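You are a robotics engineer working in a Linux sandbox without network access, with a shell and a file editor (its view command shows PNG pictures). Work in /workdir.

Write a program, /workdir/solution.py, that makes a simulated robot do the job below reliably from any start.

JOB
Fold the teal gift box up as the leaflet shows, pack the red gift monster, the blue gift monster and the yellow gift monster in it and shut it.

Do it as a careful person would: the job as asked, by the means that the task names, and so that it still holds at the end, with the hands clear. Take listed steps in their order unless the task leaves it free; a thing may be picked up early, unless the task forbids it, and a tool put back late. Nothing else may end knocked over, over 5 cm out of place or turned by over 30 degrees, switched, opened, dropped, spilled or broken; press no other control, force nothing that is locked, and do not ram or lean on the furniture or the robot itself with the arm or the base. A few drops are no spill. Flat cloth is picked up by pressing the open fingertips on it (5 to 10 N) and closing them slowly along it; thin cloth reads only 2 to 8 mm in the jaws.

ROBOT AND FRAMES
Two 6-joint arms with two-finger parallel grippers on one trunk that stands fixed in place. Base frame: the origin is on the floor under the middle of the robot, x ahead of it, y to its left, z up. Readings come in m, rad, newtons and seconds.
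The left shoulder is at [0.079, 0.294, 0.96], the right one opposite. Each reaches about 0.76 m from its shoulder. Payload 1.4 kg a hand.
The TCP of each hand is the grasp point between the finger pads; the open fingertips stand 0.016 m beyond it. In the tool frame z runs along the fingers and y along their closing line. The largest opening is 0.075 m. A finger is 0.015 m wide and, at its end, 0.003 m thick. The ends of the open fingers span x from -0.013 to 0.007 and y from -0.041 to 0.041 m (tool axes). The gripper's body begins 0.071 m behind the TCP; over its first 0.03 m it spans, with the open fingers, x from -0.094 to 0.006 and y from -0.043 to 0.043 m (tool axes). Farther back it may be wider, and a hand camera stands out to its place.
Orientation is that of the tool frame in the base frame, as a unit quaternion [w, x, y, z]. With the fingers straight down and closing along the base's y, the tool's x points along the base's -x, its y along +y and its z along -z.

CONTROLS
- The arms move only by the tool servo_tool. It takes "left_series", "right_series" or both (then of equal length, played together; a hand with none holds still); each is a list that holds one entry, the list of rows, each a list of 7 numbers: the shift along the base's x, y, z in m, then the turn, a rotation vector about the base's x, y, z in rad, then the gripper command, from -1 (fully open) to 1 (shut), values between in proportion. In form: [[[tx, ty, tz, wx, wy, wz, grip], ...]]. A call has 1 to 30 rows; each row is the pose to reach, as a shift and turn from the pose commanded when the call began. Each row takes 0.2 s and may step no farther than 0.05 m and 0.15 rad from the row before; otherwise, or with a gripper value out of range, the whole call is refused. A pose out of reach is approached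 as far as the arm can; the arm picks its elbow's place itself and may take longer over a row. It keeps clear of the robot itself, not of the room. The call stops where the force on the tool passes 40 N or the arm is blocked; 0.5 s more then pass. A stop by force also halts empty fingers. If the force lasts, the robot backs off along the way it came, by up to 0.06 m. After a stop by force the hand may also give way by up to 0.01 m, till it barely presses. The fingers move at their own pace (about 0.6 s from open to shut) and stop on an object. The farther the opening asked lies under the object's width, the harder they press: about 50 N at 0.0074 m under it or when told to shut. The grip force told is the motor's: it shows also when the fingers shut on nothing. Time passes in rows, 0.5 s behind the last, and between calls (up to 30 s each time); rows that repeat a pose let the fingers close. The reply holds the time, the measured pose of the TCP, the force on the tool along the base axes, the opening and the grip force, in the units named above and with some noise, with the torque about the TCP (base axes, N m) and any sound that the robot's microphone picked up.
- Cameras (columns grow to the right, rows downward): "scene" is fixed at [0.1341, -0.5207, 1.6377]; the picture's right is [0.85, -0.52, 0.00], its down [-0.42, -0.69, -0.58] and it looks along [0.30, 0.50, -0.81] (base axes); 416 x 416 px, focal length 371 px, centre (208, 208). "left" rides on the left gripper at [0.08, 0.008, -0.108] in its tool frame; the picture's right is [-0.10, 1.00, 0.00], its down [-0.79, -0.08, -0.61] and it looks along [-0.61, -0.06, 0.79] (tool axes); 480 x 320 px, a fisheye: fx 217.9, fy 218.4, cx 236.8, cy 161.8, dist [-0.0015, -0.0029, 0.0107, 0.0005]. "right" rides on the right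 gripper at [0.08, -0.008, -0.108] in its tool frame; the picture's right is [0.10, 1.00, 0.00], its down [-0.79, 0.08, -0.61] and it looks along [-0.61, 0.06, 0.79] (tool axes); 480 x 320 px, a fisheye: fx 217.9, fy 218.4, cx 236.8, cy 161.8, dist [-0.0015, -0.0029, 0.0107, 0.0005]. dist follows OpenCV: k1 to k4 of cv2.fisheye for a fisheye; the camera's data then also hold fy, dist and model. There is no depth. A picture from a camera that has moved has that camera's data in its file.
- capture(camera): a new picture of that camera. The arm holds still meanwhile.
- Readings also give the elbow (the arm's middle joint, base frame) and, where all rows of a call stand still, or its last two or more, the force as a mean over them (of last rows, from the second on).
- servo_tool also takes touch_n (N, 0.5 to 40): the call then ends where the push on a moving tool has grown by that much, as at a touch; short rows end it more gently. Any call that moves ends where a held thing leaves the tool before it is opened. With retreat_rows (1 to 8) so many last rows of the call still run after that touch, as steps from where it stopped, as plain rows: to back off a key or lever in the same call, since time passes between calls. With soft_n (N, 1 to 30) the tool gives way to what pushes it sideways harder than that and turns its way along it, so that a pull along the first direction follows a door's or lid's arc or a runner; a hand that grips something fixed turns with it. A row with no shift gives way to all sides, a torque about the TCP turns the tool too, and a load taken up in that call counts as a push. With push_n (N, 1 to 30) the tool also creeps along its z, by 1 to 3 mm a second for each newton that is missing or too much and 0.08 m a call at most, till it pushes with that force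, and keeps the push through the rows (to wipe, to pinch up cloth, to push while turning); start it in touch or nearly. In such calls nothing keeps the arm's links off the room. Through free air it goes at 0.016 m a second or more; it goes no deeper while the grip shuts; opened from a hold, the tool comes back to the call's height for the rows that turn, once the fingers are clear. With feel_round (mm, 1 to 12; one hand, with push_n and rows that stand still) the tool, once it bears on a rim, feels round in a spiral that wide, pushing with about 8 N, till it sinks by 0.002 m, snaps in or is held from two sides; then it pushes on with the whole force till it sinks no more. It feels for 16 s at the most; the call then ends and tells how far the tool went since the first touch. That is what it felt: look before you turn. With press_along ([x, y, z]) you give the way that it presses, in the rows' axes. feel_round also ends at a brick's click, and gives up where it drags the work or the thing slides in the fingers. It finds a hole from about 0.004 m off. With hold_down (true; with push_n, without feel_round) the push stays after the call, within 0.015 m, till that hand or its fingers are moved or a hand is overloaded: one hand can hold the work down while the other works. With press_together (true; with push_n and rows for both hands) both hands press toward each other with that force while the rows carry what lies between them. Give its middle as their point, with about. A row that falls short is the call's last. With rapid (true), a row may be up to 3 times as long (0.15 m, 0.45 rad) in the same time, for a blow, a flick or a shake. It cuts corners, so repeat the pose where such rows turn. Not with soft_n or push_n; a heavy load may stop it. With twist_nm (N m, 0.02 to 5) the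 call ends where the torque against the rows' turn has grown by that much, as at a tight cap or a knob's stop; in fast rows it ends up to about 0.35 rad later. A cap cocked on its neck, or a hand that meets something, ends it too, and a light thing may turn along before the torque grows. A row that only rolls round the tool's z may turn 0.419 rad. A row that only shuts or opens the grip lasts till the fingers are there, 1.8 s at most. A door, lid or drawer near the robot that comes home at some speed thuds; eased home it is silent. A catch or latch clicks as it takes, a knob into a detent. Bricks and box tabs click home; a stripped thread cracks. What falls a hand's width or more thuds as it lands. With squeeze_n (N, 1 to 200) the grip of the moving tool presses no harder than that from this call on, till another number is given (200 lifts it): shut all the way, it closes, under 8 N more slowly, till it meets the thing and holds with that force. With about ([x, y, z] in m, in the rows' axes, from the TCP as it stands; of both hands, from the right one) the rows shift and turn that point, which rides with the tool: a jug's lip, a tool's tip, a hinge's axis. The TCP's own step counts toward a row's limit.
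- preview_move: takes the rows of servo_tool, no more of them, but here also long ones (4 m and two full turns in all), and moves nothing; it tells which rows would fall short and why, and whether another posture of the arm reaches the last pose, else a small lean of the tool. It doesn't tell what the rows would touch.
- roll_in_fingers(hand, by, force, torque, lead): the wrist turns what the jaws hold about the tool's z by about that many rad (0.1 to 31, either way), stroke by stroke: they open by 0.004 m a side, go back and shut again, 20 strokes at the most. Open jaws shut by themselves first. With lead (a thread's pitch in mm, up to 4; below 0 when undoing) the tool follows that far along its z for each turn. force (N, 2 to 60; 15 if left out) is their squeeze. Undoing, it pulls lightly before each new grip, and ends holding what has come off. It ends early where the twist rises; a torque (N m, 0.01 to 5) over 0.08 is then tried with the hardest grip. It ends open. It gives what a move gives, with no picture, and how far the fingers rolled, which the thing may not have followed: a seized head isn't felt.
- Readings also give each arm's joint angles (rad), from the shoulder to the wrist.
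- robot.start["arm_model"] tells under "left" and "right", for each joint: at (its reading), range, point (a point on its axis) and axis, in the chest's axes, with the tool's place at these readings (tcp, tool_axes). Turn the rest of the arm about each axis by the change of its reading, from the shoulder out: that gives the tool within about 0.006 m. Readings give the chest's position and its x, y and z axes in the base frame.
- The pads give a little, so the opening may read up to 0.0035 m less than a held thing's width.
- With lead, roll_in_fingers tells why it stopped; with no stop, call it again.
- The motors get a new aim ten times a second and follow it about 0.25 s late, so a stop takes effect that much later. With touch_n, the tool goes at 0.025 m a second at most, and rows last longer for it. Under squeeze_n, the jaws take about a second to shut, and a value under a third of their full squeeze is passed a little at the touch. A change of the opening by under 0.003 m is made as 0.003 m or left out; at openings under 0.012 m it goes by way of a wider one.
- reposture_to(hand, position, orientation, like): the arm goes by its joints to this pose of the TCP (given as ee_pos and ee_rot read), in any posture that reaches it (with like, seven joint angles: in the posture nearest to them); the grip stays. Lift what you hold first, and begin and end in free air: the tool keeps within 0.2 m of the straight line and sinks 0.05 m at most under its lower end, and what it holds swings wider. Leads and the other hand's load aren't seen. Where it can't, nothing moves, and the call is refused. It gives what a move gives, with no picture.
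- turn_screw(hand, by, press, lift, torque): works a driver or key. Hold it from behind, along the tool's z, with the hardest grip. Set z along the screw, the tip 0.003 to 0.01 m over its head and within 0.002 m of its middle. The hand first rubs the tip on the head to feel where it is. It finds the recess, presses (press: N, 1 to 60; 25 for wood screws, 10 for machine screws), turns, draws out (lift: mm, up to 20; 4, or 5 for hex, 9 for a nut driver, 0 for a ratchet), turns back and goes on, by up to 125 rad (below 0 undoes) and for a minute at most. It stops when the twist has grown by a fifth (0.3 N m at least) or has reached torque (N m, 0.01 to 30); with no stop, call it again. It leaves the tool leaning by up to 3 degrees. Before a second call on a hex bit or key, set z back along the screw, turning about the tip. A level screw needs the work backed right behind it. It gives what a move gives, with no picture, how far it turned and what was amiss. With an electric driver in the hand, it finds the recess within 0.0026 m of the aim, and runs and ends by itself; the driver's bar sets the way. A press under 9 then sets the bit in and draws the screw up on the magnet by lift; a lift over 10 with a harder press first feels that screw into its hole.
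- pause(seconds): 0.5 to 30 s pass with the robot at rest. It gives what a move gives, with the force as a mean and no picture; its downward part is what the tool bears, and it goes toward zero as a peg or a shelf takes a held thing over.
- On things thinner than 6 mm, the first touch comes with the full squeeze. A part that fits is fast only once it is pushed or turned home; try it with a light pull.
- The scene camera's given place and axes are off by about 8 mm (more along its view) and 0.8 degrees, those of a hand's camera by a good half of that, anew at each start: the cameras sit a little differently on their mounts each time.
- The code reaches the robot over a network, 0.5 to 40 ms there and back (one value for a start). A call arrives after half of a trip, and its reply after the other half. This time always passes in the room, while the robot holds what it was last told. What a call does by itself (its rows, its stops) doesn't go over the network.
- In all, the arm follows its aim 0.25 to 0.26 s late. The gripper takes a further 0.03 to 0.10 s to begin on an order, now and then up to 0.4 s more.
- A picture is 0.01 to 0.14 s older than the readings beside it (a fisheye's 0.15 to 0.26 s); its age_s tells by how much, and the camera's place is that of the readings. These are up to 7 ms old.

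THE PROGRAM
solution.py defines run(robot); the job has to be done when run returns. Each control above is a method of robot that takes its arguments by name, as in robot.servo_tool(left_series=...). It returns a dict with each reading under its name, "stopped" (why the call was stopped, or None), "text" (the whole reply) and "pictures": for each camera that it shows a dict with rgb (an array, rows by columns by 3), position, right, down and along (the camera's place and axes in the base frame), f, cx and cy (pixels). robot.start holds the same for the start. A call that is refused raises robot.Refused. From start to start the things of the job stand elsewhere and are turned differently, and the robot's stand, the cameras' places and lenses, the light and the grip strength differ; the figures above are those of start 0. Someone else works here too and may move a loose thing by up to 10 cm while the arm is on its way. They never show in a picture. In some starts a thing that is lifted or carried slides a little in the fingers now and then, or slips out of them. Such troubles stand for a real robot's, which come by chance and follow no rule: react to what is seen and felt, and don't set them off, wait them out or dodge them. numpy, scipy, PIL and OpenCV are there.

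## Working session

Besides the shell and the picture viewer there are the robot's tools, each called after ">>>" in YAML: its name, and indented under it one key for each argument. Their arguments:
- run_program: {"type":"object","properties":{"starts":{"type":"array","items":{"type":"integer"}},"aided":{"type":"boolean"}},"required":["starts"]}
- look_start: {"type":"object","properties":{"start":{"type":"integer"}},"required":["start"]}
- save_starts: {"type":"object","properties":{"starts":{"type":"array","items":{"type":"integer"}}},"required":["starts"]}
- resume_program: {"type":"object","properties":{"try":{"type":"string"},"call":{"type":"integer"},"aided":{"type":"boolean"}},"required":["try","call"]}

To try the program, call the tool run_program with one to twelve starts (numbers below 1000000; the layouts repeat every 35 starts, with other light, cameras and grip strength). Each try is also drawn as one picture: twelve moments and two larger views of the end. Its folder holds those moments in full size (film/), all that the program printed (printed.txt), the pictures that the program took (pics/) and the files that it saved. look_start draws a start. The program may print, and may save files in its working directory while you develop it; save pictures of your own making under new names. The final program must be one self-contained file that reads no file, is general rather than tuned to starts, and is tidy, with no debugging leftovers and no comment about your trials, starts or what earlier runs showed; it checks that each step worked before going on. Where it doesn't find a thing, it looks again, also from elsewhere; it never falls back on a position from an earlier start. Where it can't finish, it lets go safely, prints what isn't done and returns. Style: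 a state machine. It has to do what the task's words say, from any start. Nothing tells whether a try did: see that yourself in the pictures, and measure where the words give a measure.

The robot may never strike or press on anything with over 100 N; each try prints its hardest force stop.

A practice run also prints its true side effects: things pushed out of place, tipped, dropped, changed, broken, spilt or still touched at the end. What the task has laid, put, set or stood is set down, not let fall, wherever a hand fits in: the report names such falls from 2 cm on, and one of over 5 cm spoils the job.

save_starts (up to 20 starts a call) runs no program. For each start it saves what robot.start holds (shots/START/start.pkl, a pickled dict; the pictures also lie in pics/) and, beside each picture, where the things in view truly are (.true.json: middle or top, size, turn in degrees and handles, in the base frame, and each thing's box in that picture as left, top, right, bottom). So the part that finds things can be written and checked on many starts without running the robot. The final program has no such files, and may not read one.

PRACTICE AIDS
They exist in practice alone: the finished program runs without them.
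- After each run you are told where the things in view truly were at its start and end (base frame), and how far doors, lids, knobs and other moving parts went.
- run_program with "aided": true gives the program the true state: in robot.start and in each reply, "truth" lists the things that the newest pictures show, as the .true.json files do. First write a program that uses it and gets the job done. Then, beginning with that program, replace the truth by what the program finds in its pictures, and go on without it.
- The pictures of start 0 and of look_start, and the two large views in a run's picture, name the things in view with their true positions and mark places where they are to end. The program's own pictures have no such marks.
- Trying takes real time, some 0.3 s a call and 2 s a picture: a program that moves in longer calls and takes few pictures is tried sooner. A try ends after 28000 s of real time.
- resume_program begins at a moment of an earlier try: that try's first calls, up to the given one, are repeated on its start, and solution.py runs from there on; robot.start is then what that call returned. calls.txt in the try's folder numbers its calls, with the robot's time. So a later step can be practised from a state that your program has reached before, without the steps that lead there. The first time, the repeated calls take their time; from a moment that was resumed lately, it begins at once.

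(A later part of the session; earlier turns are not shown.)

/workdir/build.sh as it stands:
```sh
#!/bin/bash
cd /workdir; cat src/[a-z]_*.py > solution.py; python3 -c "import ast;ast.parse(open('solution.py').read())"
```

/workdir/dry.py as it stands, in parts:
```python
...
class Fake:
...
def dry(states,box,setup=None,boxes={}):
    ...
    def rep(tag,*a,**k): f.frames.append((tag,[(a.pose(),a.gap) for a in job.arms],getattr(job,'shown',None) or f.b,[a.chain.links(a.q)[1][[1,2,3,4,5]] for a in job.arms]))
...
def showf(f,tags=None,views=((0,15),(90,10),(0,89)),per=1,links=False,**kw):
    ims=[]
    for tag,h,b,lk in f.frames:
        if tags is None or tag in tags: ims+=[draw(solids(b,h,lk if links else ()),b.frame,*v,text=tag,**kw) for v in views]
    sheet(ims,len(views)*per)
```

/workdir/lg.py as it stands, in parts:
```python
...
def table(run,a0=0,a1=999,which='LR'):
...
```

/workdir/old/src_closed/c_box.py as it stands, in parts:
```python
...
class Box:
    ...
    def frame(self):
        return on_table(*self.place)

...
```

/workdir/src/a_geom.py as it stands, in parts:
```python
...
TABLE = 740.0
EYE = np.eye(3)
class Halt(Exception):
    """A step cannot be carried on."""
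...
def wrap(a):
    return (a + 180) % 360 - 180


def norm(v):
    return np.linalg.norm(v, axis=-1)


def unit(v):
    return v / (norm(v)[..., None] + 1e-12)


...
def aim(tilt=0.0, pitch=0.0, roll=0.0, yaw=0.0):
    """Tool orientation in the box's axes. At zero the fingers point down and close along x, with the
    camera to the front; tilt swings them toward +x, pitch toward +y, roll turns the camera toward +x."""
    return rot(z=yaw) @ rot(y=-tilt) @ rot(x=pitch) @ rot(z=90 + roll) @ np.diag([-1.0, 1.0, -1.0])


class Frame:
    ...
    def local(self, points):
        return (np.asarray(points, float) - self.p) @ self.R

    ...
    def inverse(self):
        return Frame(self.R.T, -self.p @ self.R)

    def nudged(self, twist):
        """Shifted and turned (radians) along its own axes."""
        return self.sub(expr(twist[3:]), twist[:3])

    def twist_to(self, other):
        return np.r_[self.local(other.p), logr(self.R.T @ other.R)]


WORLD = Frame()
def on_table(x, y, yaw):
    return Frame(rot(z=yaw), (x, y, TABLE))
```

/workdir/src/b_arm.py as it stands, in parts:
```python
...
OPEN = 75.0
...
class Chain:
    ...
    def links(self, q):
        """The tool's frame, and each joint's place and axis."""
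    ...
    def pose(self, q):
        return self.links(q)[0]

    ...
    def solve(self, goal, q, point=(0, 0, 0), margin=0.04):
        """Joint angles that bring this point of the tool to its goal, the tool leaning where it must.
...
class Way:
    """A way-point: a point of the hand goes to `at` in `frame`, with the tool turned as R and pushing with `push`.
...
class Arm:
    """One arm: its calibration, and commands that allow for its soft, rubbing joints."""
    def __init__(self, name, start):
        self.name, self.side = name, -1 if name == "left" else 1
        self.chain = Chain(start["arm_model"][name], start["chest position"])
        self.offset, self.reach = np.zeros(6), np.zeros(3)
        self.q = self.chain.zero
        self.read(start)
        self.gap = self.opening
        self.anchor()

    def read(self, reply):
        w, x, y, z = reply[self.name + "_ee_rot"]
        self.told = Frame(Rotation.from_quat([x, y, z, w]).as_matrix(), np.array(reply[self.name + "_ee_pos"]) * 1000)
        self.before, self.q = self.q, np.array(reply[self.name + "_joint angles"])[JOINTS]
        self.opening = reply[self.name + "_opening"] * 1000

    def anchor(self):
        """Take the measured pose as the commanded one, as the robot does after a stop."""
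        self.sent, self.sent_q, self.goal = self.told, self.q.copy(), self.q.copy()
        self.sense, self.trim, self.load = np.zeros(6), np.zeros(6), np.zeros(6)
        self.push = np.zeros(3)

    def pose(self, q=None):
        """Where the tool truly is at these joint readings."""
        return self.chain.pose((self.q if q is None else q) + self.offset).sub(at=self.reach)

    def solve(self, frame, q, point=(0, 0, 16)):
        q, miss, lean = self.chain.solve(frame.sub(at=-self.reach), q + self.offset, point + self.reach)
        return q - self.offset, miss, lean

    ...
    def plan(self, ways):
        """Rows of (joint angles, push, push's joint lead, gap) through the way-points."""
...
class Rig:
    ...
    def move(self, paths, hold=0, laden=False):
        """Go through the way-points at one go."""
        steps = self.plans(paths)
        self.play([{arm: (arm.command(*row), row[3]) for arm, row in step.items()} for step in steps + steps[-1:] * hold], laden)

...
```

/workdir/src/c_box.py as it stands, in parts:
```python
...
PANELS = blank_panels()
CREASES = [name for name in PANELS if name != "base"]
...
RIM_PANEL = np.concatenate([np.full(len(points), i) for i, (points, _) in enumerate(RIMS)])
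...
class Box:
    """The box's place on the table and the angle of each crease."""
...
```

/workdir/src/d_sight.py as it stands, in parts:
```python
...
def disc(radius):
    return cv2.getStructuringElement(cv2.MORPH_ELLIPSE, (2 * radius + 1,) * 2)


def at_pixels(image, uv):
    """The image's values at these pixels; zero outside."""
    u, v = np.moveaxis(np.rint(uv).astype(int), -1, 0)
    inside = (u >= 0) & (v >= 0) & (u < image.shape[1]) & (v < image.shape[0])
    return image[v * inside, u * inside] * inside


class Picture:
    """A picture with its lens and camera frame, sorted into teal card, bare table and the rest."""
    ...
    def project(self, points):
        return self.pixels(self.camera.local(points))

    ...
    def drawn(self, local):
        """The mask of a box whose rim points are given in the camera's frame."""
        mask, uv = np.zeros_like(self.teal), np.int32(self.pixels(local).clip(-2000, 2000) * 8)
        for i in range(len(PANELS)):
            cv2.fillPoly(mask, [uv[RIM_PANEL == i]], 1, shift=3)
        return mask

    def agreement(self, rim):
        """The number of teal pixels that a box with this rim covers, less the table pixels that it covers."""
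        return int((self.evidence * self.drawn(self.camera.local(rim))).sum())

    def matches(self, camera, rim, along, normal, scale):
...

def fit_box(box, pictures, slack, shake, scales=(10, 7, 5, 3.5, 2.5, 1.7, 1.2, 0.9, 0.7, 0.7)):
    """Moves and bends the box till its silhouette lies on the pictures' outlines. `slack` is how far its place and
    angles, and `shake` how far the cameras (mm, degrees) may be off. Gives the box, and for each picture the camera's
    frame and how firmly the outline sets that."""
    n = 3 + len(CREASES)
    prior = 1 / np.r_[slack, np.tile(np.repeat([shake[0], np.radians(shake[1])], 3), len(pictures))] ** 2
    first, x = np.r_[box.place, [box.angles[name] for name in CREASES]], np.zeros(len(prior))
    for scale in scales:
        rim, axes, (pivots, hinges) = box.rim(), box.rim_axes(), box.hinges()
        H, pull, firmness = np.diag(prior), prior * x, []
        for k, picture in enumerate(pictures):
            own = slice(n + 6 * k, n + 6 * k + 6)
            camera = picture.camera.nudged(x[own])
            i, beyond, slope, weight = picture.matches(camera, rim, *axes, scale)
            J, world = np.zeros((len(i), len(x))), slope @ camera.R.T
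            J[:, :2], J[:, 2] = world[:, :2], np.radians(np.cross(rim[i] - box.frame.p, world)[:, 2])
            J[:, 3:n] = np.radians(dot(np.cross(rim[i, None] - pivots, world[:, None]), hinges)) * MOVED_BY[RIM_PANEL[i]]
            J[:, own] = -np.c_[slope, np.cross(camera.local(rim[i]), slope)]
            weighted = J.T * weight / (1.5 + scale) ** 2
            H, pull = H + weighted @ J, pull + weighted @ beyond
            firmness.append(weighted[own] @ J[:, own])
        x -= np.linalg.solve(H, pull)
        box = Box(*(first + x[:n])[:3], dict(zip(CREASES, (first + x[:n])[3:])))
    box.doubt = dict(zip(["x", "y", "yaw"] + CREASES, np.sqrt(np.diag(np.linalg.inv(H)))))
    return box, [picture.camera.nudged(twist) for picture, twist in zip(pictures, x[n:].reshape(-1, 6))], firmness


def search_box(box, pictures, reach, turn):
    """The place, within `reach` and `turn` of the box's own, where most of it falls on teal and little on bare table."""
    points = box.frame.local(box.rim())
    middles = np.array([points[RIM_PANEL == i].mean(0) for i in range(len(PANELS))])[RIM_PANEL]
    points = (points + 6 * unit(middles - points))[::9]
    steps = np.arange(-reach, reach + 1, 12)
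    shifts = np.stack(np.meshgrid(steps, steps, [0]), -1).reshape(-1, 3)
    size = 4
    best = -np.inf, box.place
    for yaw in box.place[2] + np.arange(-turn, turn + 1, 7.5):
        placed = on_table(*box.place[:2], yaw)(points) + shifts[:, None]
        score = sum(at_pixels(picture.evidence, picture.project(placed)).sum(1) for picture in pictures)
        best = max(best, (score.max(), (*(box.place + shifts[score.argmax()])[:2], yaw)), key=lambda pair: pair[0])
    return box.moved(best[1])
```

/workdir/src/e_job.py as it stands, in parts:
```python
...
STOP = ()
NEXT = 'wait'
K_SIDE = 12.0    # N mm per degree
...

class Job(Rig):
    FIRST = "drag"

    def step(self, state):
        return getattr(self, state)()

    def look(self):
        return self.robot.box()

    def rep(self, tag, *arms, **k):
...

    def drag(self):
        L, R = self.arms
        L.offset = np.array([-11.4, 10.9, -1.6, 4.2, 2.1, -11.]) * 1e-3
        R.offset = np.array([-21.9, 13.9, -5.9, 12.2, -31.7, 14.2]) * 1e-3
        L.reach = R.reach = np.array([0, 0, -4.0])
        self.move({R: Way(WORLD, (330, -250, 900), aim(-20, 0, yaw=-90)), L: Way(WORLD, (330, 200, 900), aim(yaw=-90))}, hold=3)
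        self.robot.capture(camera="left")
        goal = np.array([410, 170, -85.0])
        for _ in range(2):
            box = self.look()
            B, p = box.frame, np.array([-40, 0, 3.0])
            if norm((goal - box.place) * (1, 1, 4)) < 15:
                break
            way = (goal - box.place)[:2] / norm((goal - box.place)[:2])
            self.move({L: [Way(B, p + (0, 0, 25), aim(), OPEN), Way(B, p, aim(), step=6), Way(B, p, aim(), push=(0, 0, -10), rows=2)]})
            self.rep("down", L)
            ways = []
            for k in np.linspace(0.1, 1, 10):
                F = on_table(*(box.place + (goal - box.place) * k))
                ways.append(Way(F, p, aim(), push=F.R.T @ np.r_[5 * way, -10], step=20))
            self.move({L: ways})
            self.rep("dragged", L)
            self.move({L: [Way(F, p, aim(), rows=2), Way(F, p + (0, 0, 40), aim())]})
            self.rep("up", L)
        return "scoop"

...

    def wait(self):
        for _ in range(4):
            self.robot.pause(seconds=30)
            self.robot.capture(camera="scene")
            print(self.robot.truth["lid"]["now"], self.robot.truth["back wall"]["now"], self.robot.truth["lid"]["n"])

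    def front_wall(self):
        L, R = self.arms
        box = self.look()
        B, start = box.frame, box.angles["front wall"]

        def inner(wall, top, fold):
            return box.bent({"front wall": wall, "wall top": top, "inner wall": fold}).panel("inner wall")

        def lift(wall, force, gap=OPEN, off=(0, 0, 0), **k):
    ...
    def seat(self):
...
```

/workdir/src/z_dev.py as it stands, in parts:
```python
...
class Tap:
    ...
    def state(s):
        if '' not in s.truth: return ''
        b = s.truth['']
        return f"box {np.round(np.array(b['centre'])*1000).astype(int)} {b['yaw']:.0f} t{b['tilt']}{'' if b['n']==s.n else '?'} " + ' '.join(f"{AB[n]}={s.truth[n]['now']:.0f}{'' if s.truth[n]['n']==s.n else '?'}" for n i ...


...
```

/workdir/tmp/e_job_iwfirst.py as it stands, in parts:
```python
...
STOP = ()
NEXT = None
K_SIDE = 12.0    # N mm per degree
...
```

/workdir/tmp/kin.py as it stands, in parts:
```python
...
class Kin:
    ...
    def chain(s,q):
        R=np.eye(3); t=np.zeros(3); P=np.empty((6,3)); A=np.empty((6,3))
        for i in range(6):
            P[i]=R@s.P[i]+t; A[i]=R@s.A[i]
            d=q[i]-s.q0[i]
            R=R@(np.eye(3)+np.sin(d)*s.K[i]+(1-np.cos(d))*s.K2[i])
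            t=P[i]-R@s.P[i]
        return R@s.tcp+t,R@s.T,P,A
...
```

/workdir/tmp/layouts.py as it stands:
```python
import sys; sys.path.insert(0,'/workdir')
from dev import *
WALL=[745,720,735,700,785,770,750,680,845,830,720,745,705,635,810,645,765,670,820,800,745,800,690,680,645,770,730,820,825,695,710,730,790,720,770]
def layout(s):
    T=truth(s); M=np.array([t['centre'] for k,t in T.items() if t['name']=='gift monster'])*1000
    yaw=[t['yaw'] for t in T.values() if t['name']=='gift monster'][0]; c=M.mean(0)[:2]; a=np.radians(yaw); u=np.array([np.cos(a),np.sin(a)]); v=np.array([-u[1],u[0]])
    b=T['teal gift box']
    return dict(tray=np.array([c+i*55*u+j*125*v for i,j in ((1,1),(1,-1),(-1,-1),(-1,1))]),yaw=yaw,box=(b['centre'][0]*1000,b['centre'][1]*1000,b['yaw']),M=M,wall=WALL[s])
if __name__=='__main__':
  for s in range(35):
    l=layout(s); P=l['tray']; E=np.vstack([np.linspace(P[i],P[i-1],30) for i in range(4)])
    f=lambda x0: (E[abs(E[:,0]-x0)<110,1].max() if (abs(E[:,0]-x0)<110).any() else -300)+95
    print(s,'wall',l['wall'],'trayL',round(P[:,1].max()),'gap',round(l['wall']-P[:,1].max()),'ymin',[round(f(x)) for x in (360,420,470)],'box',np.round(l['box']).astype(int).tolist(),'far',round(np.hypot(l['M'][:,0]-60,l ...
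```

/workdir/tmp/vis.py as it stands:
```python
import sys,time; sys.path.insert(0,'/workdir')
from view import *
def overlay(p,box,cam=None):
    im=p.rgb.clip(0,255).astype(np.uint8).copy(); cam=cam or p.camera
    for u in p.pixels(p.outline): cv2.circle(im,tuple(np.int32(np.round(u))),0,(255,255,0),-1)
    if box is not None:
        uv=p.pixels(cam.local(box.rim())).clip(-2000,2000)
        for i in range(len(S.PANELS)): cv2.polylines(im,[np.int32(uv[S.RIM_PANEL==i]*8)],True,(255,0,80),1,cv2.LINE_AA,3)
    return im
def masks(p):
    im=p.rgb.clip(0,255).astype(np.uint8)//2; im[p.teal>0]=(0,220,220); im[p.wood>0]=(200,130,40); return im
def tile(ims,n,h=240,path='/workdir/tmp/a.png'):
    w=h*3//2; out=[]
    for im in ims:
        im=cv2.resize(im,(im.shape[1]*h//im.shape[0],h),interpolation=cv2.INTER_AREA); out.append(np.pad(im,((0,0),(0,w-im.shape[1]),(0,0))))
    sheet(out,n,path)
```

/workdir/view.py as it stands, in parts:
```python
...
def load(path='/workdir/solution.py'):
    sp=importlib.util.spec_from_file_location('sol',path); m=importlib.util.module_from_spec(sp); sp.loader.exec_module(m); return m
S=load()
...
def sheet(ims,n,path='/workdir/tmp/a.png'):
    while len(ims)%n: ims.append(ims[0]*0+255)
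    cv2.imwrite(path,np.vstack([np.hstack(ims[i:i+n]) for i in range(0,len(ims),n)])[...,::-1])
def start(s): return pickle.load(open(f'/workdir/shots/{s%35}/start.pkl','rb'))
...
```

View /workdir/start0/pics/000_scene.png

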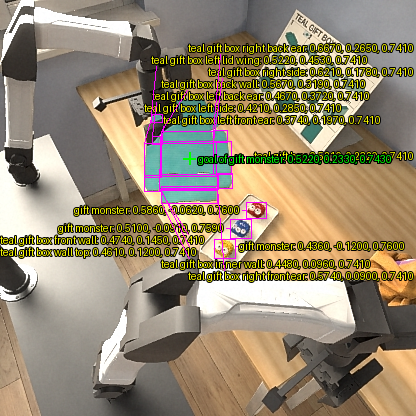

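```bash
cd /workdir && cat dev.py; cat tmp/cal.py; cat tmp/fit0.py; ls runs | tail -30; ls runs/068_start13 | head -30; ls runs/068_start13/film | head; cat runs/068_start13/printed.txt | head -40; python3 tmp/layouts.py
```

```text
import numpy as np, json, pickle, cv2
from scipy.spatial.transform import Rotation as Rot
np.set_printoptions(precision=4,suppress=True,linewidth=200)
def load_start(s): return pickle.load(open(f'/workdir/shots/{s}/start.pkl','rb'))
def truth(s):
    T={}
    for c in ['scene','left','right']:
        for t in json.load(open(f'/workdir/shots/{s}/pics/000_{c}.true.json'))['things']:
            T[t['name']+(str(t['centre']) if t['name']=='gift monster' else '')]=t
    return T
def loadpic(p):
    d=json.load(open(p.replace('.png','.json')))
    d={k:(np.array(v) if isinstance(v,list) else v) for k,v in d.items()}
    d['rgb']=cv2.imread(p)[...,::-1].copy()
    return d
def project(c,P):
    P=np.asarray(P,float)
    R=np.array([c['right'],c['down'],c['along']])
    q=(P-c['position'])@R.T
    if 'dist' not in c:
        return np.stack([c['cx']+c['f']*q[...,0]/q[...,2],c['cy']+c['f']*q[...,1]/q[...,2]],-1)
    r=np.hypot(q[...,0],q[...,1])+1e-12
    th=np.arctan2(r,q[...,2]); k=c['dist']
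    td=th*(1+k[0]*th**2+k[1]*th**4+k[2]*th**6+k[3]*th**8)
    return np.stack([c['cx']+c['f']*td*q[...,0]/r,c['cy']+c['fy']*td*q[...,1]/r],-1)
def rays(c,uv):
    uv=np.asarray(uv,float)
    R=np.array([c['right'],c['down'],c['along']])
    x=(uv[...,0]-c['cx'])/c['f']; y=(uv[...,1]-c['cy'])/c.get('fy',c['f'])
    if 'dist' not in c:
        d=np.stack([x,y,np.ones_like(x)],-1)
    else:
        td=np.hypot(x,y)+1e-12; th=td.copy(); k=c['dist']
        for _ in range(8):
            th=td/(1+k[0]*th**2+k[1]*th**4+k[2]*th**6+k[3]*th**8)
        d=np.stack([np.sin(th)*x/td,np.sin(th)*y/td,np.cos(th)],-1)
    d=d@R
    return d/np.linalg.norm(d,axis=-1,keepdims=True)
def onplane(c,uv,z):
    d=rays(c,uv); t=(z-c['position'][2])/d[...,2]
    return c['position']+d*t[...,None]
def ortho(c,x0,x1,y0,y1,z,res):
    xs=np.arange(x1,x0,-res); ys=np.arange(y1,y0,-res)
    P=np.stack([*np.meshgrid(xs,ys,indexing='ij'),np.full((len(xs),len(ys)),z)],-1)
    uv=project(c,P).astype(np.float32)
    return cv2.remap(c['rgb'],uv[...,0],uv[...,1],cv2.INTER_CUBIC)
def save(p,im): cv2.imwrite(p,np.ascontiguousarray(im[...,::-1]) if im.ndim==3 else im)
import sys; sys.path[:0]=['/workdir','/workdir/src','/workdir/tmp']
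from fit0 import *
F=pickle.load(open('tmp/fits.pkl','rb'))
s,log=pickle.load(open('runs/006_start13/log.pkl','rb'))
# per-segment outline offsets
for sid in range(SID.max()+1):
    r=[];
    for f in F:
        m=SID[f['idx']]==sid
        c=cam_with(f['l']['pic'],f['R'],f['p']); W=f['P'][m]@f['Rb'].T+f['ob']; N=np.c_[NR[f['idx'][m]],np.zeros(m.sum())]@f['Rb'].T
        g=((project(c,W+1e-3*N)-project(c,W))*f['n'][m]).sum(1)
        r+=list((-f['res'][m]/g)[g>0.6])
    if r: print(sid,segs[2*sid][0],segs[2*sid][1],len(r),np.median(r).round(2))
prev={}
mv=None
for l in log:
    if l['kind']=='move': mv=l
    else: l['mv']=mv
pics=[l for l in log if l['kind']=='pic']
for h in ('left','right'):
    K=Kin(s['arm_model'][h],s['chest position'])
    M=[l for l in log if l['kind']=='move' and l['h']==h]
    dq=np.array([l['q']-l['q0'] for l in M]); e=np.array([np.array(l['r'][h+'_joint angles'])[IDX]-l['q'] for l in M])
    for j in range(6):
        m=np.abs(dq[:,j])>0.07
        A=np.c_[np.sign(dq[m,j]),np.ones(m.sum())]; c=np.linalg.lstsq(A,e[m,j],rcond=None)[0]
        print(j,c,'res',np.std(A@c-e[m,j]).round(4))
    D=[(f,l) for f,l in zip(F,pics) if l['h']==h]
    data=[]
    for f,l in D:
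        c=l['pic']; q=np.array(l['r'][h+'_joint angles'])[IDX]
        p,R,P,A=K.chain(q)
        Rc=camR(c)
        # rough gravity torques
        ms=[(1.0,(P[1]+P[2])/2,1),(1.0,(P[2]+P[3])/2,2),(0.5,P[4],3),(0.4,P[5],4),(0.7,P[5]+R[:,2]*0.05,5)]
        tau=np.array([sum(np.cross(x-P[j],[0,0,-9.8*m])@A[j] for m,x,k in ms if k>=j) for j in range(6)])
        tcp=np.array(l['r'][h+'_ee_pos'])
        dR=f['R']@Rc.T; d=f['p']+dR@(tcp-c['position'])-tcp
        data.append(dict(J=K.jac(q),R=R,q=q,tau=tau,y=np.r_[d,logr(dR)],tcp=tcp,sg=np.clip((l['mv']['q']-q)/0.012,-1,1)))
    def design(d,terms):
        cols=[]
        J=d['J']
        if 'off' in terms: cols.append(J)
        if 'mount' in terms: cols.append(np.block([[d['R'],np.zeros((3,3))],[np.zeros((3,3)),d['R']]]))
        if 'sag' in terms: cols.append(J[:,1:5]*d['tau'][1:5]*0.3)
        if 'sgn' in terms: cols.append(J[:,3:5]*np.tanh(d['tau'][3:5]/0.05))
        if 'back' in terms: cols.append(J*d['sg'])
        if 'gain' in terms: cols.append(J*(d['q']-data[0]['q']))
        if 'base' in terms: cols.append(np.r_[np.eye(3),np.zeros((3,3))])
        return np.hstack(cols)
    w=np.tile([1,1,1,.15,.15,.15],len(data))
    for terms in (['off'],['off','mount'],['off','mount','base'],['off','mount','sag'],['off','mount','back'],['off','mount','sag','back'],['off','mount','sag','back','sgn'],['off','mount','sag','back','base'],['off','mount','sag','back','gain','base']):
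        A=np.vstack([design(d,terms) for d in data]); y=np.concatenate([d['y'] for d in data])
        x=np.linalg.solve((A.T*w**2)@A+np.eye(A.shape[1])*(0.0007/0.02)**2,(A.T*w**2)@y)
        r=(y-A@x).reshape(-1,6)
        print(h,terms,(r.std(0)*1e3).round(1)); print('    ',(x*1e3).round(1))
import sys; sys.path[:0]=['/workdir','/workdir/src']
from dev import *
from kin import *
from scipy.ndimage import map_coordinates
from scipy.optimize import least_squares
half=np.array([(33,-176),(33,-179),(66,-179),(66,-176),(83,-176),(85.5,-130),(86,-123.5),None,(92,-129),(126,-129),(136,-109),(136.5,-71),(138,-71),(138,71),(136.5,71),(136,107),(126,127),(92.5,127),None,(86,129),(93,132),(104,142),(115,156),(125.5,175),(125.5,238),(84.5,254),(84.5,261),(79,261),(68,301),(0,301)],dtype=object)
half=[(0,-176)]+list(half)
segs=[]
for a,b in zip(half,half[1:]):
    if a is None or b is None: continue
    a=np.array(a)/1000;b=np.array(b)/1000
    if np.linalg.norm(a-b)<0.008: continue
    segs.append((a,b)); segs.append((b*[-1,1],a*[-1,1]))
PT=[];NR=[];SID=[]
for i,(a,b) in enumerate(segs):
    L=np.linalg.norm(b-a); n=max(1,int((L-0.004)/0.005)); d=(b-a)/L
    for t in (np.arange(n)+.5)/n:
        PT.append(a+d*(0.002+t*(L-0.004))); NR.append([d[1],-d[0]]); SID.append(i//2)
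PT=np.array(PT);NR=np.array(NR);SID=np.array(SID)
def cam_with(c,R,p):
    c=dict(c); c['right'],c['down'],c['along']=R.T; c['position']=p; return c
def camR(c): return Rot.from_matrix(np.array([c['right'],c['down'],c['along']]).T).as_matrix()
def edges(c,Rb,ob,rng,teal,ok):
    P=np.c_[PT,np.full(len(PT),0.003)]; N=np.c_[NR,np.zeros(len(NR))]
    cb=Rb.T@(c['position']-ob)
    P[:,2]=np.where(((cb-P)*N).sum(1)>0,0,0.0028)
    W=P@Rb.T+ob; uv=project(c,W)
    T=np.cross(N,[0,0,1])@Rb.T; t=project(c,W+1e-3*T)-uv; t/=np.linalg.norm(t,axis=1)[:,None]
    n=np.c_[t[:,1],-t[:,0]]; n*=np.sign(((project(c,W+1e-3*N@Rb.T)-uv)*n).sum(1))[:,None]
    s=np.arange(-rng-3,rng+3.01,0.5)
    S=uv[:,None]+s[None,:,None]*n[:,None]
    v=map_coordinates(teal,[S[...,1]-.0,S[...,0]-.0],order=1,mode='nearest'); o=map_coordinates(ok,[S[...,1],S[...,0]],order=1,cval=0)
    g=(v[:,:-6]-v[:,6:]); sc=s[3:-3]
    k=np.argmax((g*np.exp(-0.5*(sc/rng)**2))[:,3:-3],1)+3; i=np.arange(len(k))
    w=np.stack([g[i,k+j] for j in range(-3,4)],1).clip(0); w=(w-0.5*w.max(1,keepdims=True)).clip(0)+1e-9
    off=sc[k]+0.5*(w*np.arange(-3,4)).sum(1)/w.sum(1)
    good=(g[i,k]>25)&(o[i,k+3]>.99)&(o[i,np.minimum(k+9,len(s)-1)]>.99)&(v[i,np.minimum(k+9,len(s)-1)]<-8)&(v[i,np.maximum(k-3,0)]>15)
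    return P[good],(uv+off[:,None]*n)[good],n[good],np.nonzero(good)[0]
def fit(c,Rb,ob):
    f=c['rgb'].astype(np.float32); teal=cv2.GaussianBlur(0.5*(f[...,1]+f[...,2])-f[...,0],(0,0),0.6)
    ok=np.ones(teal.shape,np.float32); ok[:2]=0; ok[-2:]=0
    yy,xx=np.mgrid[:320,:480]; ok[np.hypot(xx-c['cx'],yy-c['cy'])>225]=0
    R=camR(c);p=c['position'].copy()
    for rng in (22,14,8,4,2.5,2.5):
        P,m,n,idx=edges(cam_with(c,R,p),Rb,ob,rng,teal,ok)
        W=P@Rb.T+ob
        def res(x):
            r=((project(cam_with(c,rv(x[:3])@R,p+x[3:]),W)-m)*n).sum(1)
            return np.r_[r,x[3:]*rng*10]
        o=least_squares(res,np.zeros(6),loss='cauchy',f_scale=rng/4,x_scale=[1,1,1,.2,.2,.2])
        R=rv(o.x[:3])@R;p=p+o.x[3:]
    return R,p,P,m,n,idx,o
if __name__=='__main__':
  out=[]
  for run in ('006_start13',):
    s,log=pickle.load(open(f'runs/{run}/log.pkl','rb'))
    T={t['name']:t for t in s['truth']}; b=T['teal gift box']
    Rb=Rz(np.radians(b['yaw'])); ob=np.array(b['centre']); ob[2]=0.74
    ims=[]
    for l in log:
        if l['kind']!='pic' or l['h']=='scene': continue
        c=l['pic']; R,p,P,m,n,idx,o=fit(c,Rb,ob); h=l['h']
        R0=camR(c); dR=R@R0.T
        tcp=np.array(l['r'][h+'_ee_pos']); tt=p+dR@(tcp-c['position'])
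        print(run,h,len(P),np.std(o.fun).round(2),'rot deg',np.degrees(logr(dR)).round(2),'cam mm',((p-c['position'])*1e3).round(1),'tcp mm',((tt-tcp)*1e3).round(1))
        im=c['rgb'].copy()
        for u in project(cam_with(c,R,p),P@Rb.T+ob): cv2.circle(im,tuple(np.round(u).astype(int)),1,(255,0,0),-1)
        ims.append(im); out.append(dict(run=run,l=l,R=R,p=p,P=P,m=m,n=n,idx=idx,Rb=Rb,ob=ob,res=o.fun[:-3]))
    save('tmp/a.png',np.vstack([np.hstack(ims[i*4:i*4+4]) for i in range(1,6)]))
  pickle.dump(out,open('tmp/fits.pkl','wb'))
040_start13
041_start13
042_start13
043_start13
044_start13
045_start13
046_start13
047_start13
048_start13
049_start13
050_start13
051_start13
052_start13
053_start13
054_start13
055_start13
056_start13
057_start13
058_start13
059_start13
060_start13
061_start13
062_start13
063_start13
064_start13
065_start13
066_start13
067_start13
068_start13
069_start13
calls.txt
ck_152_355.10.pkl
ck_161_371.10.pkl
film
film.png
log.pkl
out.txt
printed.txt
solution.py
00_340s.png
01_340s.png
02_340s.png
03_360s.png
04_360s.png
05_360s.png
06_360s.png
07_360s.png
08_360s.png
09_371s.png
0 wall 745 trayL 5 gap 740 ymin [45, 69, 88] box [521, 232, -28] far 577
1 wall 720 trayL -52 gap 772 ymin [43, 43, 43] box [364, 164, -69] far 391
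2 wall 735 trayL -98 gap 833 ymin [-3, -3, -3] box [359, 87, 20] far 342
3 wall 700 trayL -74 gap 774 ymin [21, 21, 21] box [519, 165, 4] far 521
4 wall 785 trayL -61 gap 846 ymin [34, 34, 15] box [492, 143, 66] far 425
5 wall 770 trayL -19 gap 789 ymin [76, 76, 69] box [458, 249, -19] far 496
6 wall 750 trayL -84 gap 834 ymin [11, 11, 11] box [508, 72, -35] far 493
7 wall 680 trayL -49 gap 729 ymin [46, 46, 46] box [507, 162, 2] far 498
8 wall 845 trayL -46 gap 891 ymin [49, 49, 49] box [476, 222, -35] far 515
9 wall 830 trayL 7 gap 823 ymin [102, -15, -117] box [388, 173, -97] far 294
10 wall 720 trayL -128 gap 848 ymin [-60, -47, -35] box [414, 123, -71] far 508
11 wall 745 trayL -59 gap 804 ymin [36, 36, 36] box [390, 139, -80] far 413
12 wall 705 trayL -41 gap 746 ymin [36, 43, 50] box [449, 199, -65] far 553
13 wall 635 trayL -102 gap 737 ymin [-205, -29, -16] box [441, 59, -70] far 553
14 wall 810 trayL -54 gap 864 ymin [29, 41, 41] box [435, 276, -85] far 463
15 wall 645 trayL -131 gap 776 ymin [-48, -36, -36] box [329, 15, -14] far 430
16 wall 765 trayL -83 gap 848 ymin [8, -10, -23] box [355, 197, -159] far 375
17 wall 670 trayL -63 gap 733 ymin [32, 32, 32] box [428, 101, -87] far 554
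18 wall 820 trayL 69 gap 751 ymin [99, 148, 164] box [415, 254, -105] far 573
19 wall 800 trayL 16 gap 784 ymin [63, 83, 99] box [479, 207, 20] far 579
20 wall 745 trayL -95 gap 840 ymin [0, 0, 0] box [460, 110, -117] far 563
21 wall 800 trayL -16 gap 816 ymin [79, 79, 62] box [340, 239, 5] far 465
22 wall 690 trayL -45 gap 735 ymin [50, 25, -11] box [342, 158, 10] far 365
23 wall 680 trayL -86 gap 766 ymin [5, 7, 9] box [439, 131, 6] far 517
24 wall 645 trayL -95 gap 740 ymin [0, 0, 0] box [328, 90, 17] far 409
25 wall 770 trayL -43 gap 813 ymin [52, 52, 52] box [327, 198, 4] far 382
26 wall 730 trayL -67 gap 797 ymin [28, -41, -141] box [387, 177, 72] far 260
27 wall 820 trayL -13 gap 833 ymin [82, 82, 82] box [522, 279, -31] far 518
28 wall 825 trayL 30 gap 795 ymin [125, 125, 125] box [335, 264, -22] far 491
29 wall 695 trayL -78 gap 773 ymin [17, 17, 17] box [501, 128, -51] far 474
30 wall 710 trayL -149 gap 859 ymin [-62, -58, -56] box [369, 121, -128] far 531
31 wall 730 trayL 13 gap 717 ymin [-205, -16, 37] box [481, 178, -63] far 638
32 wall 790 trayL 57 gap 733 ymin [152, 110, -64] box [437, 214, 10] far 359
33 wall 720 trayL -55 gap 775 ymin [40, 40, 40] box [534, 100, -169] far 339
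34 wall 770 trayL -116 gap 886 ymin [-65, -42, -24] box [359, 175, -38] far 515
```

>>> save_starts:
  starts: [35,36,37,38,39,40,41,42,43,44,45,46,47,48,49,50,51,52,53,54]

```text
shots/35: start.pkl, pics/000_scene.true.json, pics/000_right.true.json, pics/000_left.true.json
shots/36: start.pkl, pics/000_scene.true.json, pics/000_right.true.json, pics/000_left.true.json
shots/37: start.pkl, pics/000_scene.true.json, pics/000_right.true.json, pics/000_left.true.json
shots/38: start.pkl, pics/000_scene.true.json, pics/000_right.true.json, pics/000_left.true.json
shots/39: start.pkl, pics/000_scene.true.json, pics/000_right.true.json, pics/000_left.true.json
shots/40: start.pkl, pics/000_scene.true.json, pics/000_right.true.json, pics/000_left.true.json
shots/41: start.pkl, pics/000_scene.true.json, pics/000_right.true.json, pics/000_left.true.json
shots/42: start.pkl, pics/000_scene.true.json, pics/000_right.true.json, pics/000_left.true.json
shots/43: start.pkl, pics/000_scene.true.json, pics/000_right.true.json, pics/000_left.true.json
shots/44: start.pkl, pics/000_scene.true.json, pics/000_right.true.json, pics/000_left.true.json
shots/45: start.pkl, pics/000_scene.true.json, pics/000_right.true.json, pics/000_left.true.json
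shots/46: start.pkl, pics/000_scene.true.json, pics/000_right.true.json, pics/000_left.true.json
shots/47: start.pkl, pics/000_scene.true.json, pics/000_right.true.json, pics/000_left.true.json
shots/48: start.pkl, pics/000_scene.true.json, pics/000_right.true.json, pics/000_left.true.json
shots/49: start.pkl, pics/000_scene.true.json, pics/000_right.true.json, pics/000_left.true.json
shots/50: start.pkl, pics/000_scene.true.json, pics/000_right.true.json, pics/000_left.true.json
shots/51: start.pkl, pics/000_scene.true.json, pics/000_right.true.json, pics/000_left.true.json
shots/52: start.pkl, pics/000_scene.true.json, pics/000_right.true.json, pics/000_left.true.json
shots/53: start.pkl, pics/000_scene.true.json, pics/000_right.true.json, pics/000_left.true.json
shots/54: start.pkl, pics/000_scene.true.json, pics/000_right.true.json, pics/000_left.true.json
```

```bash
cd /workdir/tmp && cat > t2.py <<'E'
from vis import *
ims=[]
for s in range(35):
    ims.append(cv2.resize(start(s)['pictures']['scene']['rgb'],(208,208),interpolation=cv2.INTER_AREA))
    cv2.putText(ims[-1],str(s),(3,14),0,0.5,(255,0,0),2)
sheet(ims,7)
log=pickle.load(open('/workdir/runs/060_start13/log.pkl','rb')); st=start(13); arms=[S.Arm(n,st) for n in ('left','right')]
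E=[]
for l in log:
    for a in arms:
        a.read(l['r']); E.append(a.chain.pose(a.q).twist_to(a.told)*[1,1,1,1e3,1e3,1e3])
E=np.array(E); print(E[::2].mean(0),E[::2].std(0),E[1::2].mean(0),E[1::2].std(0))
print({k:v for k,v in st['pictures']['left'].items() if k!='rgb'})
E
python3 t2.py
```

```text
[ 0.123  0.037 -0.153 -0.177 -0.2    0.029] [0.339 0.219 0.17  1.095 1.216 1.096] [ 0.04   0.108  0.038 -0.08  -0.065 -0.097] [0.337 0.292 0.231 1.236 1.006 0.915]
{'position': array([0.189, 0.065, 1.079]), 'right': array([ 0.11 ,  0.994, -0.007]), 'down': array([ 0.779, -0.082,  0.621]), 'along': array([ 0.617, -0.074, -0.784]), 'f': 217.9, 'cx': 236.8, 'cy': 161.8, 'fy': 218.4, 'dist': array([-0.002, -0.003,  0.011,  0.001]), 'model': 'fisheye', 'age_s': 0.213}
```

View /workdir/tmp/a.png

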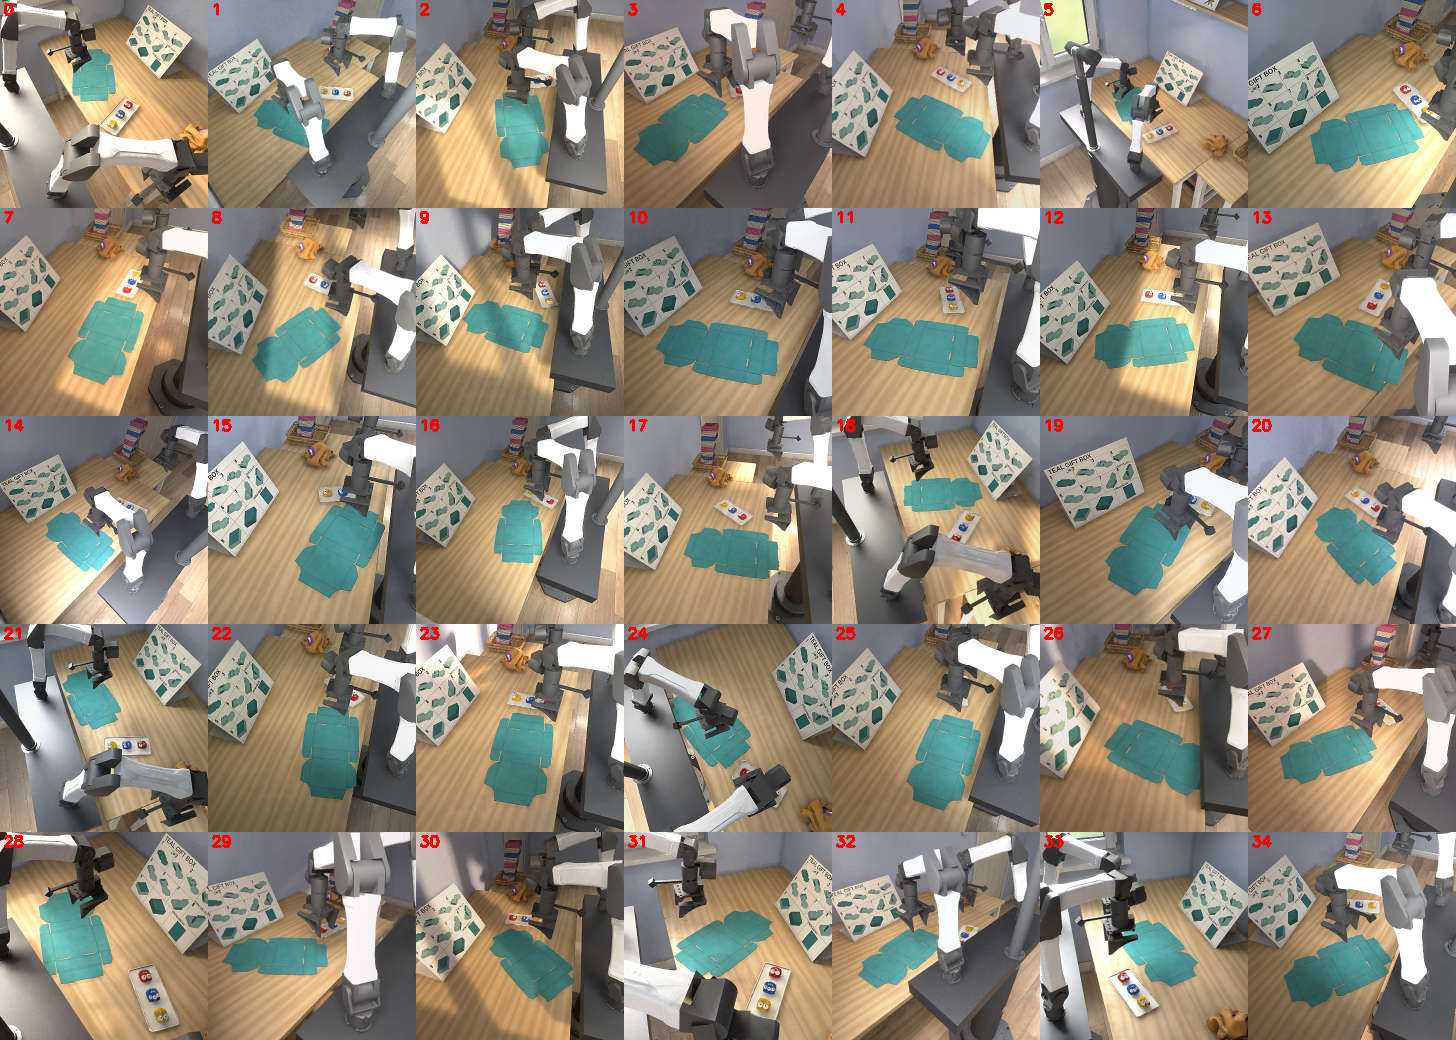

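```bash
cd /workdir && git mv src/e_job.py src/g_job.py 2>/dev/null || mv src/e_job.py src/g_job.py
python3 - <<'E'
import re
p='/workdir/src/d_sight.py'; s=open(p).read()
i=s.index('def search_box')
s=s[:i]+'''def search_box(box, pictures, reach, turn):
    """A few unlike places, within `reach` and `turn` of the box's own, where much of it falls on teal and little on bare table."""
    points = box.frame.local(box.rim())
    middles = np.array([points[RIM_PANEL == i].mean(0) for i in range(len(PANELS))])[RIM_PANEL]
    points = (points + 6 * unit(middles - points))[::9]
    steps = np.arange(-reach, reach + 1, 12)
    shifts = np.stack(np.meshgrid(steps, steps, [0]), -1).reshape(-1, 3)
    found, best = [], []
    for yaw in box.place[2] + np.arange(-turn, turn + 1, 7.5):
        placed = on_table(*box.place[:2], yaw)(points) + shifts[:, None]
        score = sum(at_pixels(picture.evidence, picture.project(placed)).sum(1) for picture in pictures)
        found.append((score.max(), *(box.place + shifts[score.argmax()])[:2], yaw))
    for _, *place in sorted(found, reverse=True):
        if all(abs(wrap(place[2] - other.place[2])) > 25 for other in best):
            best.append(box.moved(place))
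    return best[:3]
'''
s=s.replace('''    def agreement(self, rim):
        """The number of teal pixels that a box with this rim covers, less the table pixels that it covers."""
        return int((self.evidence * self.drawn(self.camera.local(rim))).sum())
''','''    def agreement(self, rim, camera=None):
        """The number of teal pixels that a box with this rim covers, less the table pixels that it covers."""
        return int((self.evidence * self.drawn((camera or self.camera).local(rim))).sum())

    def misfit(self, rim, camera):
        """The areas, in square millimetres, where the picture bears this box out and where it contradicts it."""
        mask = self.drawn(camera.local(rim))
        _, blobs = cv2.connectedComponents(self.teal)
        card = np.isin(blobs, blobs[(mask & self.teal) > 0])
        wrong = (card > cv2.dilate(mask, disc(2))).sum() + (cv2.erode(mask, disc(2)) & self.wood).sum()
        return np.array([(mask & self.teal).sum(), wrong]) * (norm(camera.p - rim.mean(0)) / self.focal[0]) ** 2
''')
open(p,'w').write(s)
E
cat > src/e_eyes.py <<'E'


# ---------------------------------------------------------------- the cameras

BACKLASH = np.array([5, 2, 0.7, 1.5, 1.5, 1.8]) * 1e-3    # radians
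WIDE = 20, 14, 10, 10, 7, 5, 3.5, 2.5, 1.7, 1.2, 0.9, 0.7, 0.7    # pixels by which a fit reaches out, round by round
NARROW = WIDE[5:]


class Eye:
    """A camera with its errors: those of the joints that carry it, then that of its seat."""

    def __init__(self, name, arm=None):
        self.name, self.arm, self.error = name, arm, np.zeros(12)
        self.spread = np.repeat([0.025, 4, 0.009] if arm else [1, 8, 0.014], [6, 3, 3])

    def picture(self, reply):
        picture, arm = Picture(reply["pictures"][self.name]), self.arm
        picture.eye = self
        if arm:
            picture.joints = arm.q - BACKLASH * np.clip((arm.sent_q - arm.q) / 0.012, -1, 1)
            picture.given = arm.chain.pose(arm.q).inverse() @ picture.given
        self.place(picture)
        return picture

    def place(self, picture):
        """Sets where the picture was truly taken from; gives how that changes with the errors."""
        tool, points, axes = self.arm.chain.links(picture.joints + self.error[:6]) if self.arm else (WORLD, *np.zeros((2, 6, 3)))
        picture.camera = camera = (tool @ picture.given).nudged(self.error[6:])
        return np.c_[np.c_[np.cross(axes, camera.p - points) @ camera.R, axes @ camera.R].T, np.eye(6)]


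def slack_of(shift=0.01, turn=0.01, bend=0.01, loose=()):
    """How far a box's place and creases may be off."""
    return np.r_[shift, shift, turn, [25 if name in loose else bend for name in CREASES]]


def calibrate(eyes, sightings):
    """Finds the cameras' errors from pairs of the flat blank and pictures of it, and puts the blanks right.
    The blank is taken to have stayed from one sighting to the next unless the pictures say otherwise."""
    n, ties = 12 * len(eyes), np.full(len(sightings) - 1, 1e-3)
    noise = np.diag(np.repeat([0.5, 0.002], 3) ** 2)
    x = np.r_[np.ravel([eye.error for eye in eyes]), np.ravel([box.place for box, _ in sightings])]
    prior = np.r_[np.ravel([eye.spread ** -2 for eye in eyes]), np.zeros(len(x) - n)]
    for shake, scales in ((8, 3), WIDE), ((2, 0.7), NARROW):
        seen = []
        for k, (box, pictures) in enumerate(sightings):
            _, cameras, firmness = fit_box(box, pictures, slack_of(), shake, scales)
            seen += [(k, picture, box.frame.inverse() @ camera, np.linalg.solve(np.eye(6) + firm @ noise, firm))
                     for picture, camera, firm in zip(pictures, cameras, firmness)]
        for turn in range(15):
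            H, pull = np.diag(prior + 1e-6), prior * x
            for k, picture, camera, firm in seen:
                own, at = 12 * eyes.index(picture.eye), n + 3 * k
                J, B = np.zeros((6, len(x))), on_table(*x[at:at + 3])
                J[:, own:own + 12], C = picture.eye.place(picture), B @ camera
                J[:3, at:at + 2], J[:, at + 2] = -C.R[:2].T, -np.radians(np.r_[np.cross(EYE[2], C.p - B.p) @ C.R, C.R[2]])
                off = C.twist_to(picture.camera)
                picture.chi = off @ firm @ off
                weighted = J.T @ firm / (1 + off @ firm @ off / 25 * (turn > 1))
                H, pull = H + weighted @ J, pull + weighted @ off
            for k in range(len(ties)):
                J = np.zeros((3, len(x)))
                J[:, n + 3 * k:n + 3 * k + 6] = np.c_[-EYE, EYE]
                moved, scale = J @ x, np.array([1, 1, 9])
                moved[2] = wrap(moved[2])
                ties[k] = 9 / (0.01 + scale @ moved ** 2) if turn > 1 else 1e-3
                H, pull = H + ties[k] * (J.T * scale) @ J, pull + ties[k] * (J.T * scale) @ moved
            x -= np.linalg.solve(H, pull)
            for eye, error in zip(eyes, x[:n].reshape(-1, 12)):
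                eye.error = error.copy()
        for sighting, place in zip(sightings, x[n:].reshape(-1, 3)):
            sighting[0] = Box(*place)
            for picture in sighting[1]:
                picture.eye.place(picture)
    for eye in eyes:
        if eye.arm:
            eye.arm.offset = eye.error[:6]


class Seer(Rig):
    """The robot with its cameras, and what it knows of the box."""

    def __init__(self, robot):
        super().__init__(robot)
        self.eyes = [Eye("left", self.left), Eye("right", self.right), Eye("scene")]
        self.sightings, self.box = [], Box(430, 150, 0)

    def capture(self, *arms, scene=True):
        return [eye.picture(self.robot.capture(camera=eye.name)) for eye in self.eyes if eye.arm in arms or scene and not eye.arm]

    def gaze(self, arm, target, tilt, pitch, roll=0, far=200):
        """A way-point from which this hand's camera looks at the target, more aslant if it must."""
        for more in range(0, 60, 10):
            R = aim(tilt, pitch + more, roll * (1 - more / 60), -90)
            way = Way(WORLD, target - R @ (-20, 0, far - 16), R, OPEN, slack=20, step=46)
            try:
                arm.plan([way])
                return way
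            except Halt:
                pass
        raise Halt(f"the {arm.name} hand cannot look at {np.round(target)}")

    def best_fit(self, guesses, pictures, slack, shake, scales):
        """The best of the boxes fitted from these guesses, with the areas that speak for and against it."""
        fits = []
        for guess in guesses:
            box, cameras, _ = fit_box(guess, pictures, slack, shake, scales)
            rim = box.rim()
            fits.append((box, *sum(picture.misfit(rim, camera) for picture, camera in zip(pictures, cameras))))
        return max(fits, key=lambda fit: fit[1] - 2 * fit[2])

    def sight_blank(self, pictures):
        """Finds the flat blank, with cameras that may not be calibrated yet; tells whether it did."""
        how = pictures, slack_of(100, 30), (8, 3), WIDE
        box, right, wrong = self.best_fit([self.box], *how)
        if wrong > 0.01 * right or right < 4e4:
            box, right, wrong = self.best_fit([box] + search_box(Box(430, 150, 0), pictures, 228, 180), *how)
        print('sight', box.place, round(right), round(wrong))
        self.box = Box(*box.place)
        if wrong < 0.03 * right and right > 4e4:
            self.sightings.append([self.box, pictures])
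            return True
        return False
E
python3 - <<'E'
p='/workdir/src/g_job.py'; s=open(p).read()
s=s.replace("NEXT = 'wait'","NEXT = None").replace('class Job(Rig):\n    FIRST = "drag"','class Job(Seer):\n    FIRST = "survey"')
s=s.replace('''    def drag(self):
''','''    def survey(self):
        L, R = self.arms
        self.sight_blank([eye.picture(self.robot.start) for eye in self.eyes])
        for left, right in (((5, 10, -70, 240), (-10, 10, 70, 240)), ((30, 5, 0, 210), (-35, 10, 0, 210)), ((10, 40, 55, 190), (-40, 35, -55, 190)),
                            ((40, 25, -40, 170), (-55, 10, 35, 170))):
            middle = np.clip(self.box.frame((0, 60, 0)), (380, 80, 0), (500, 250, TABLE))
            aside = np.interp(right[0], (-35, -10), (middle[1] - 110, -130))
            self.move({L: self.gaze(L, middle + (0, 50, 0), *left), R: self.gaze(R, np.r_[middle[0], aside, TABLE], *right)}, hold=2)
            self.sight_blank(self.capture(L, R))
        calibrate(self.eyes, self.sightings)
        print(self.sightings[-1][0].place, self.robot.state())
        return None

    def drag(self):
''')
s=s[:s.index("    def wait(self)")]+s[s.index("    def front_wall(self)"):]
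open(p,'w').write(s)
p='/workdir/src/b_arm.py'; s=open(p).read()
s=s.replace("self.offset, self.reach = np.zeros(6), np.zeros(3)","self.offset, self.reach = np.zeros(6), np.array([0, 0, -4.0])")
open(p,'w').write(s)
E
sh build.sh; cd tmp; cat > t1.py <<'E'
from vis import *
from layouts import layout
import io,contextlib
class R: pass
for s in range(55):
    r=R(); r.start=pickle.load(open(f'/workdir/shots/{s}/start.pkl','rb')); j=S.Job(r); t=time.time()
    o=io.StringIO()
    with contextlib.redirect_stdout(o): ok=j.sight_blank([e.picture(r.start) for e in j.eyes])
    T=np.array(layout(s%35)['box']); e=S.wrap(j.box.place-T).round()
    if not ok or abs(e).max()>20: print(s,ok,e,o.getvalue().split(']')[1].strip(),round(time.time()-t,1))
E
python3 t1.py
```

```text
(no output)
```

```bash
cd /workdir && cat > tmp/t.py <<'E'
import sys; sys.path.insert(0,'/workdir'); sys.path.insert(0,'/workdir/tmp')
from dry import *
from layouts import layout
S.calibrate=lambda *a: None
for s in (0,13,15,27,33,18):
    b=S.Box(*layout(s)['box'])
    def setup(job):
        job.box=b; job.sightings=[[b]]; job.robot.state=lambda:''
        job.sight_blank=lambda p: job.rep('v')
        job.capture=lambda *a,**k: []
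        for a in job.arms: a.read(start(s)); a.anchor()
    f=dry(['survey'],b,setup)
    print([ [round(l[:,1].max()) for l in fr[3]][0] for fr in f.frames], layout(s)['wall'])
showf(f,views=((0,10),),per=3,links=True,scale=0.35,centre=(0,0,200))
E
python3 tmp/t.py
```

```text
[521. 232. -28.] 
time 12 closest (146, 6, 6, 'v') tray (171, 'left', 4, 'v') table (79, 'right', 6, 'v')
[294, 314, 502, 377, 507] 745
[441.  59. -70.] 
time 12 closest (139, 3, 1, 'v') tray (129, 'left', 4, 'v') table (79, 'right', 6, 'v')
[286, 292, 318, 301, 319] 635
survey after v the left hand cannot look at [380. 130. 740.]
time 8 closest (145, 6, 6, 'v') tray (150, 'left', 4, 'v') table (117, 'right', 4, 'v')
[285, 290, 319, 388] 645
[522. 279. -31.] 
time 12 closest (146, 6, 6, 'v') tray (145, 'left', 4, 'v') table (79, 'right', 6, 'v')
[296, 314, 502, 377, 507] 820
[ 534.  100. -169.] 
time 12 closest (130, 3, 1, 'v') tray (153, 'left', 4, 'v') table (79, 'right', 6, 'v')
[288, 292, 318, 300, 319] 720
[ 415.  254. -105.] 
time 12 closest (146, 6, 6, 'v') tray (114, 'left', 4, 'v') table (79, 'right', 6, 'v')
[295, 301, 491, 365, 496] 820
```

```bash
cd /workdir && python3 - <<'E'
p='/workdir/src/e_eyes.py'; s=open(p).read()
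s=s.replace('''        for more in range(0, 60, 10):
            R = aim(tilt, pitch + more, roll * (1 - more / 60), -90)
''','''        for more in 0, 10, -10, 20, -20, 30, 40, 50:
            R = aim(tilt, pitch + more, roll * (1 - abs(more) / 60), -90)
''')
open(p,'w').write(s)
E
sh build.sh; python3 tmp/t.py | grep -c cannot
```

```text
0
```

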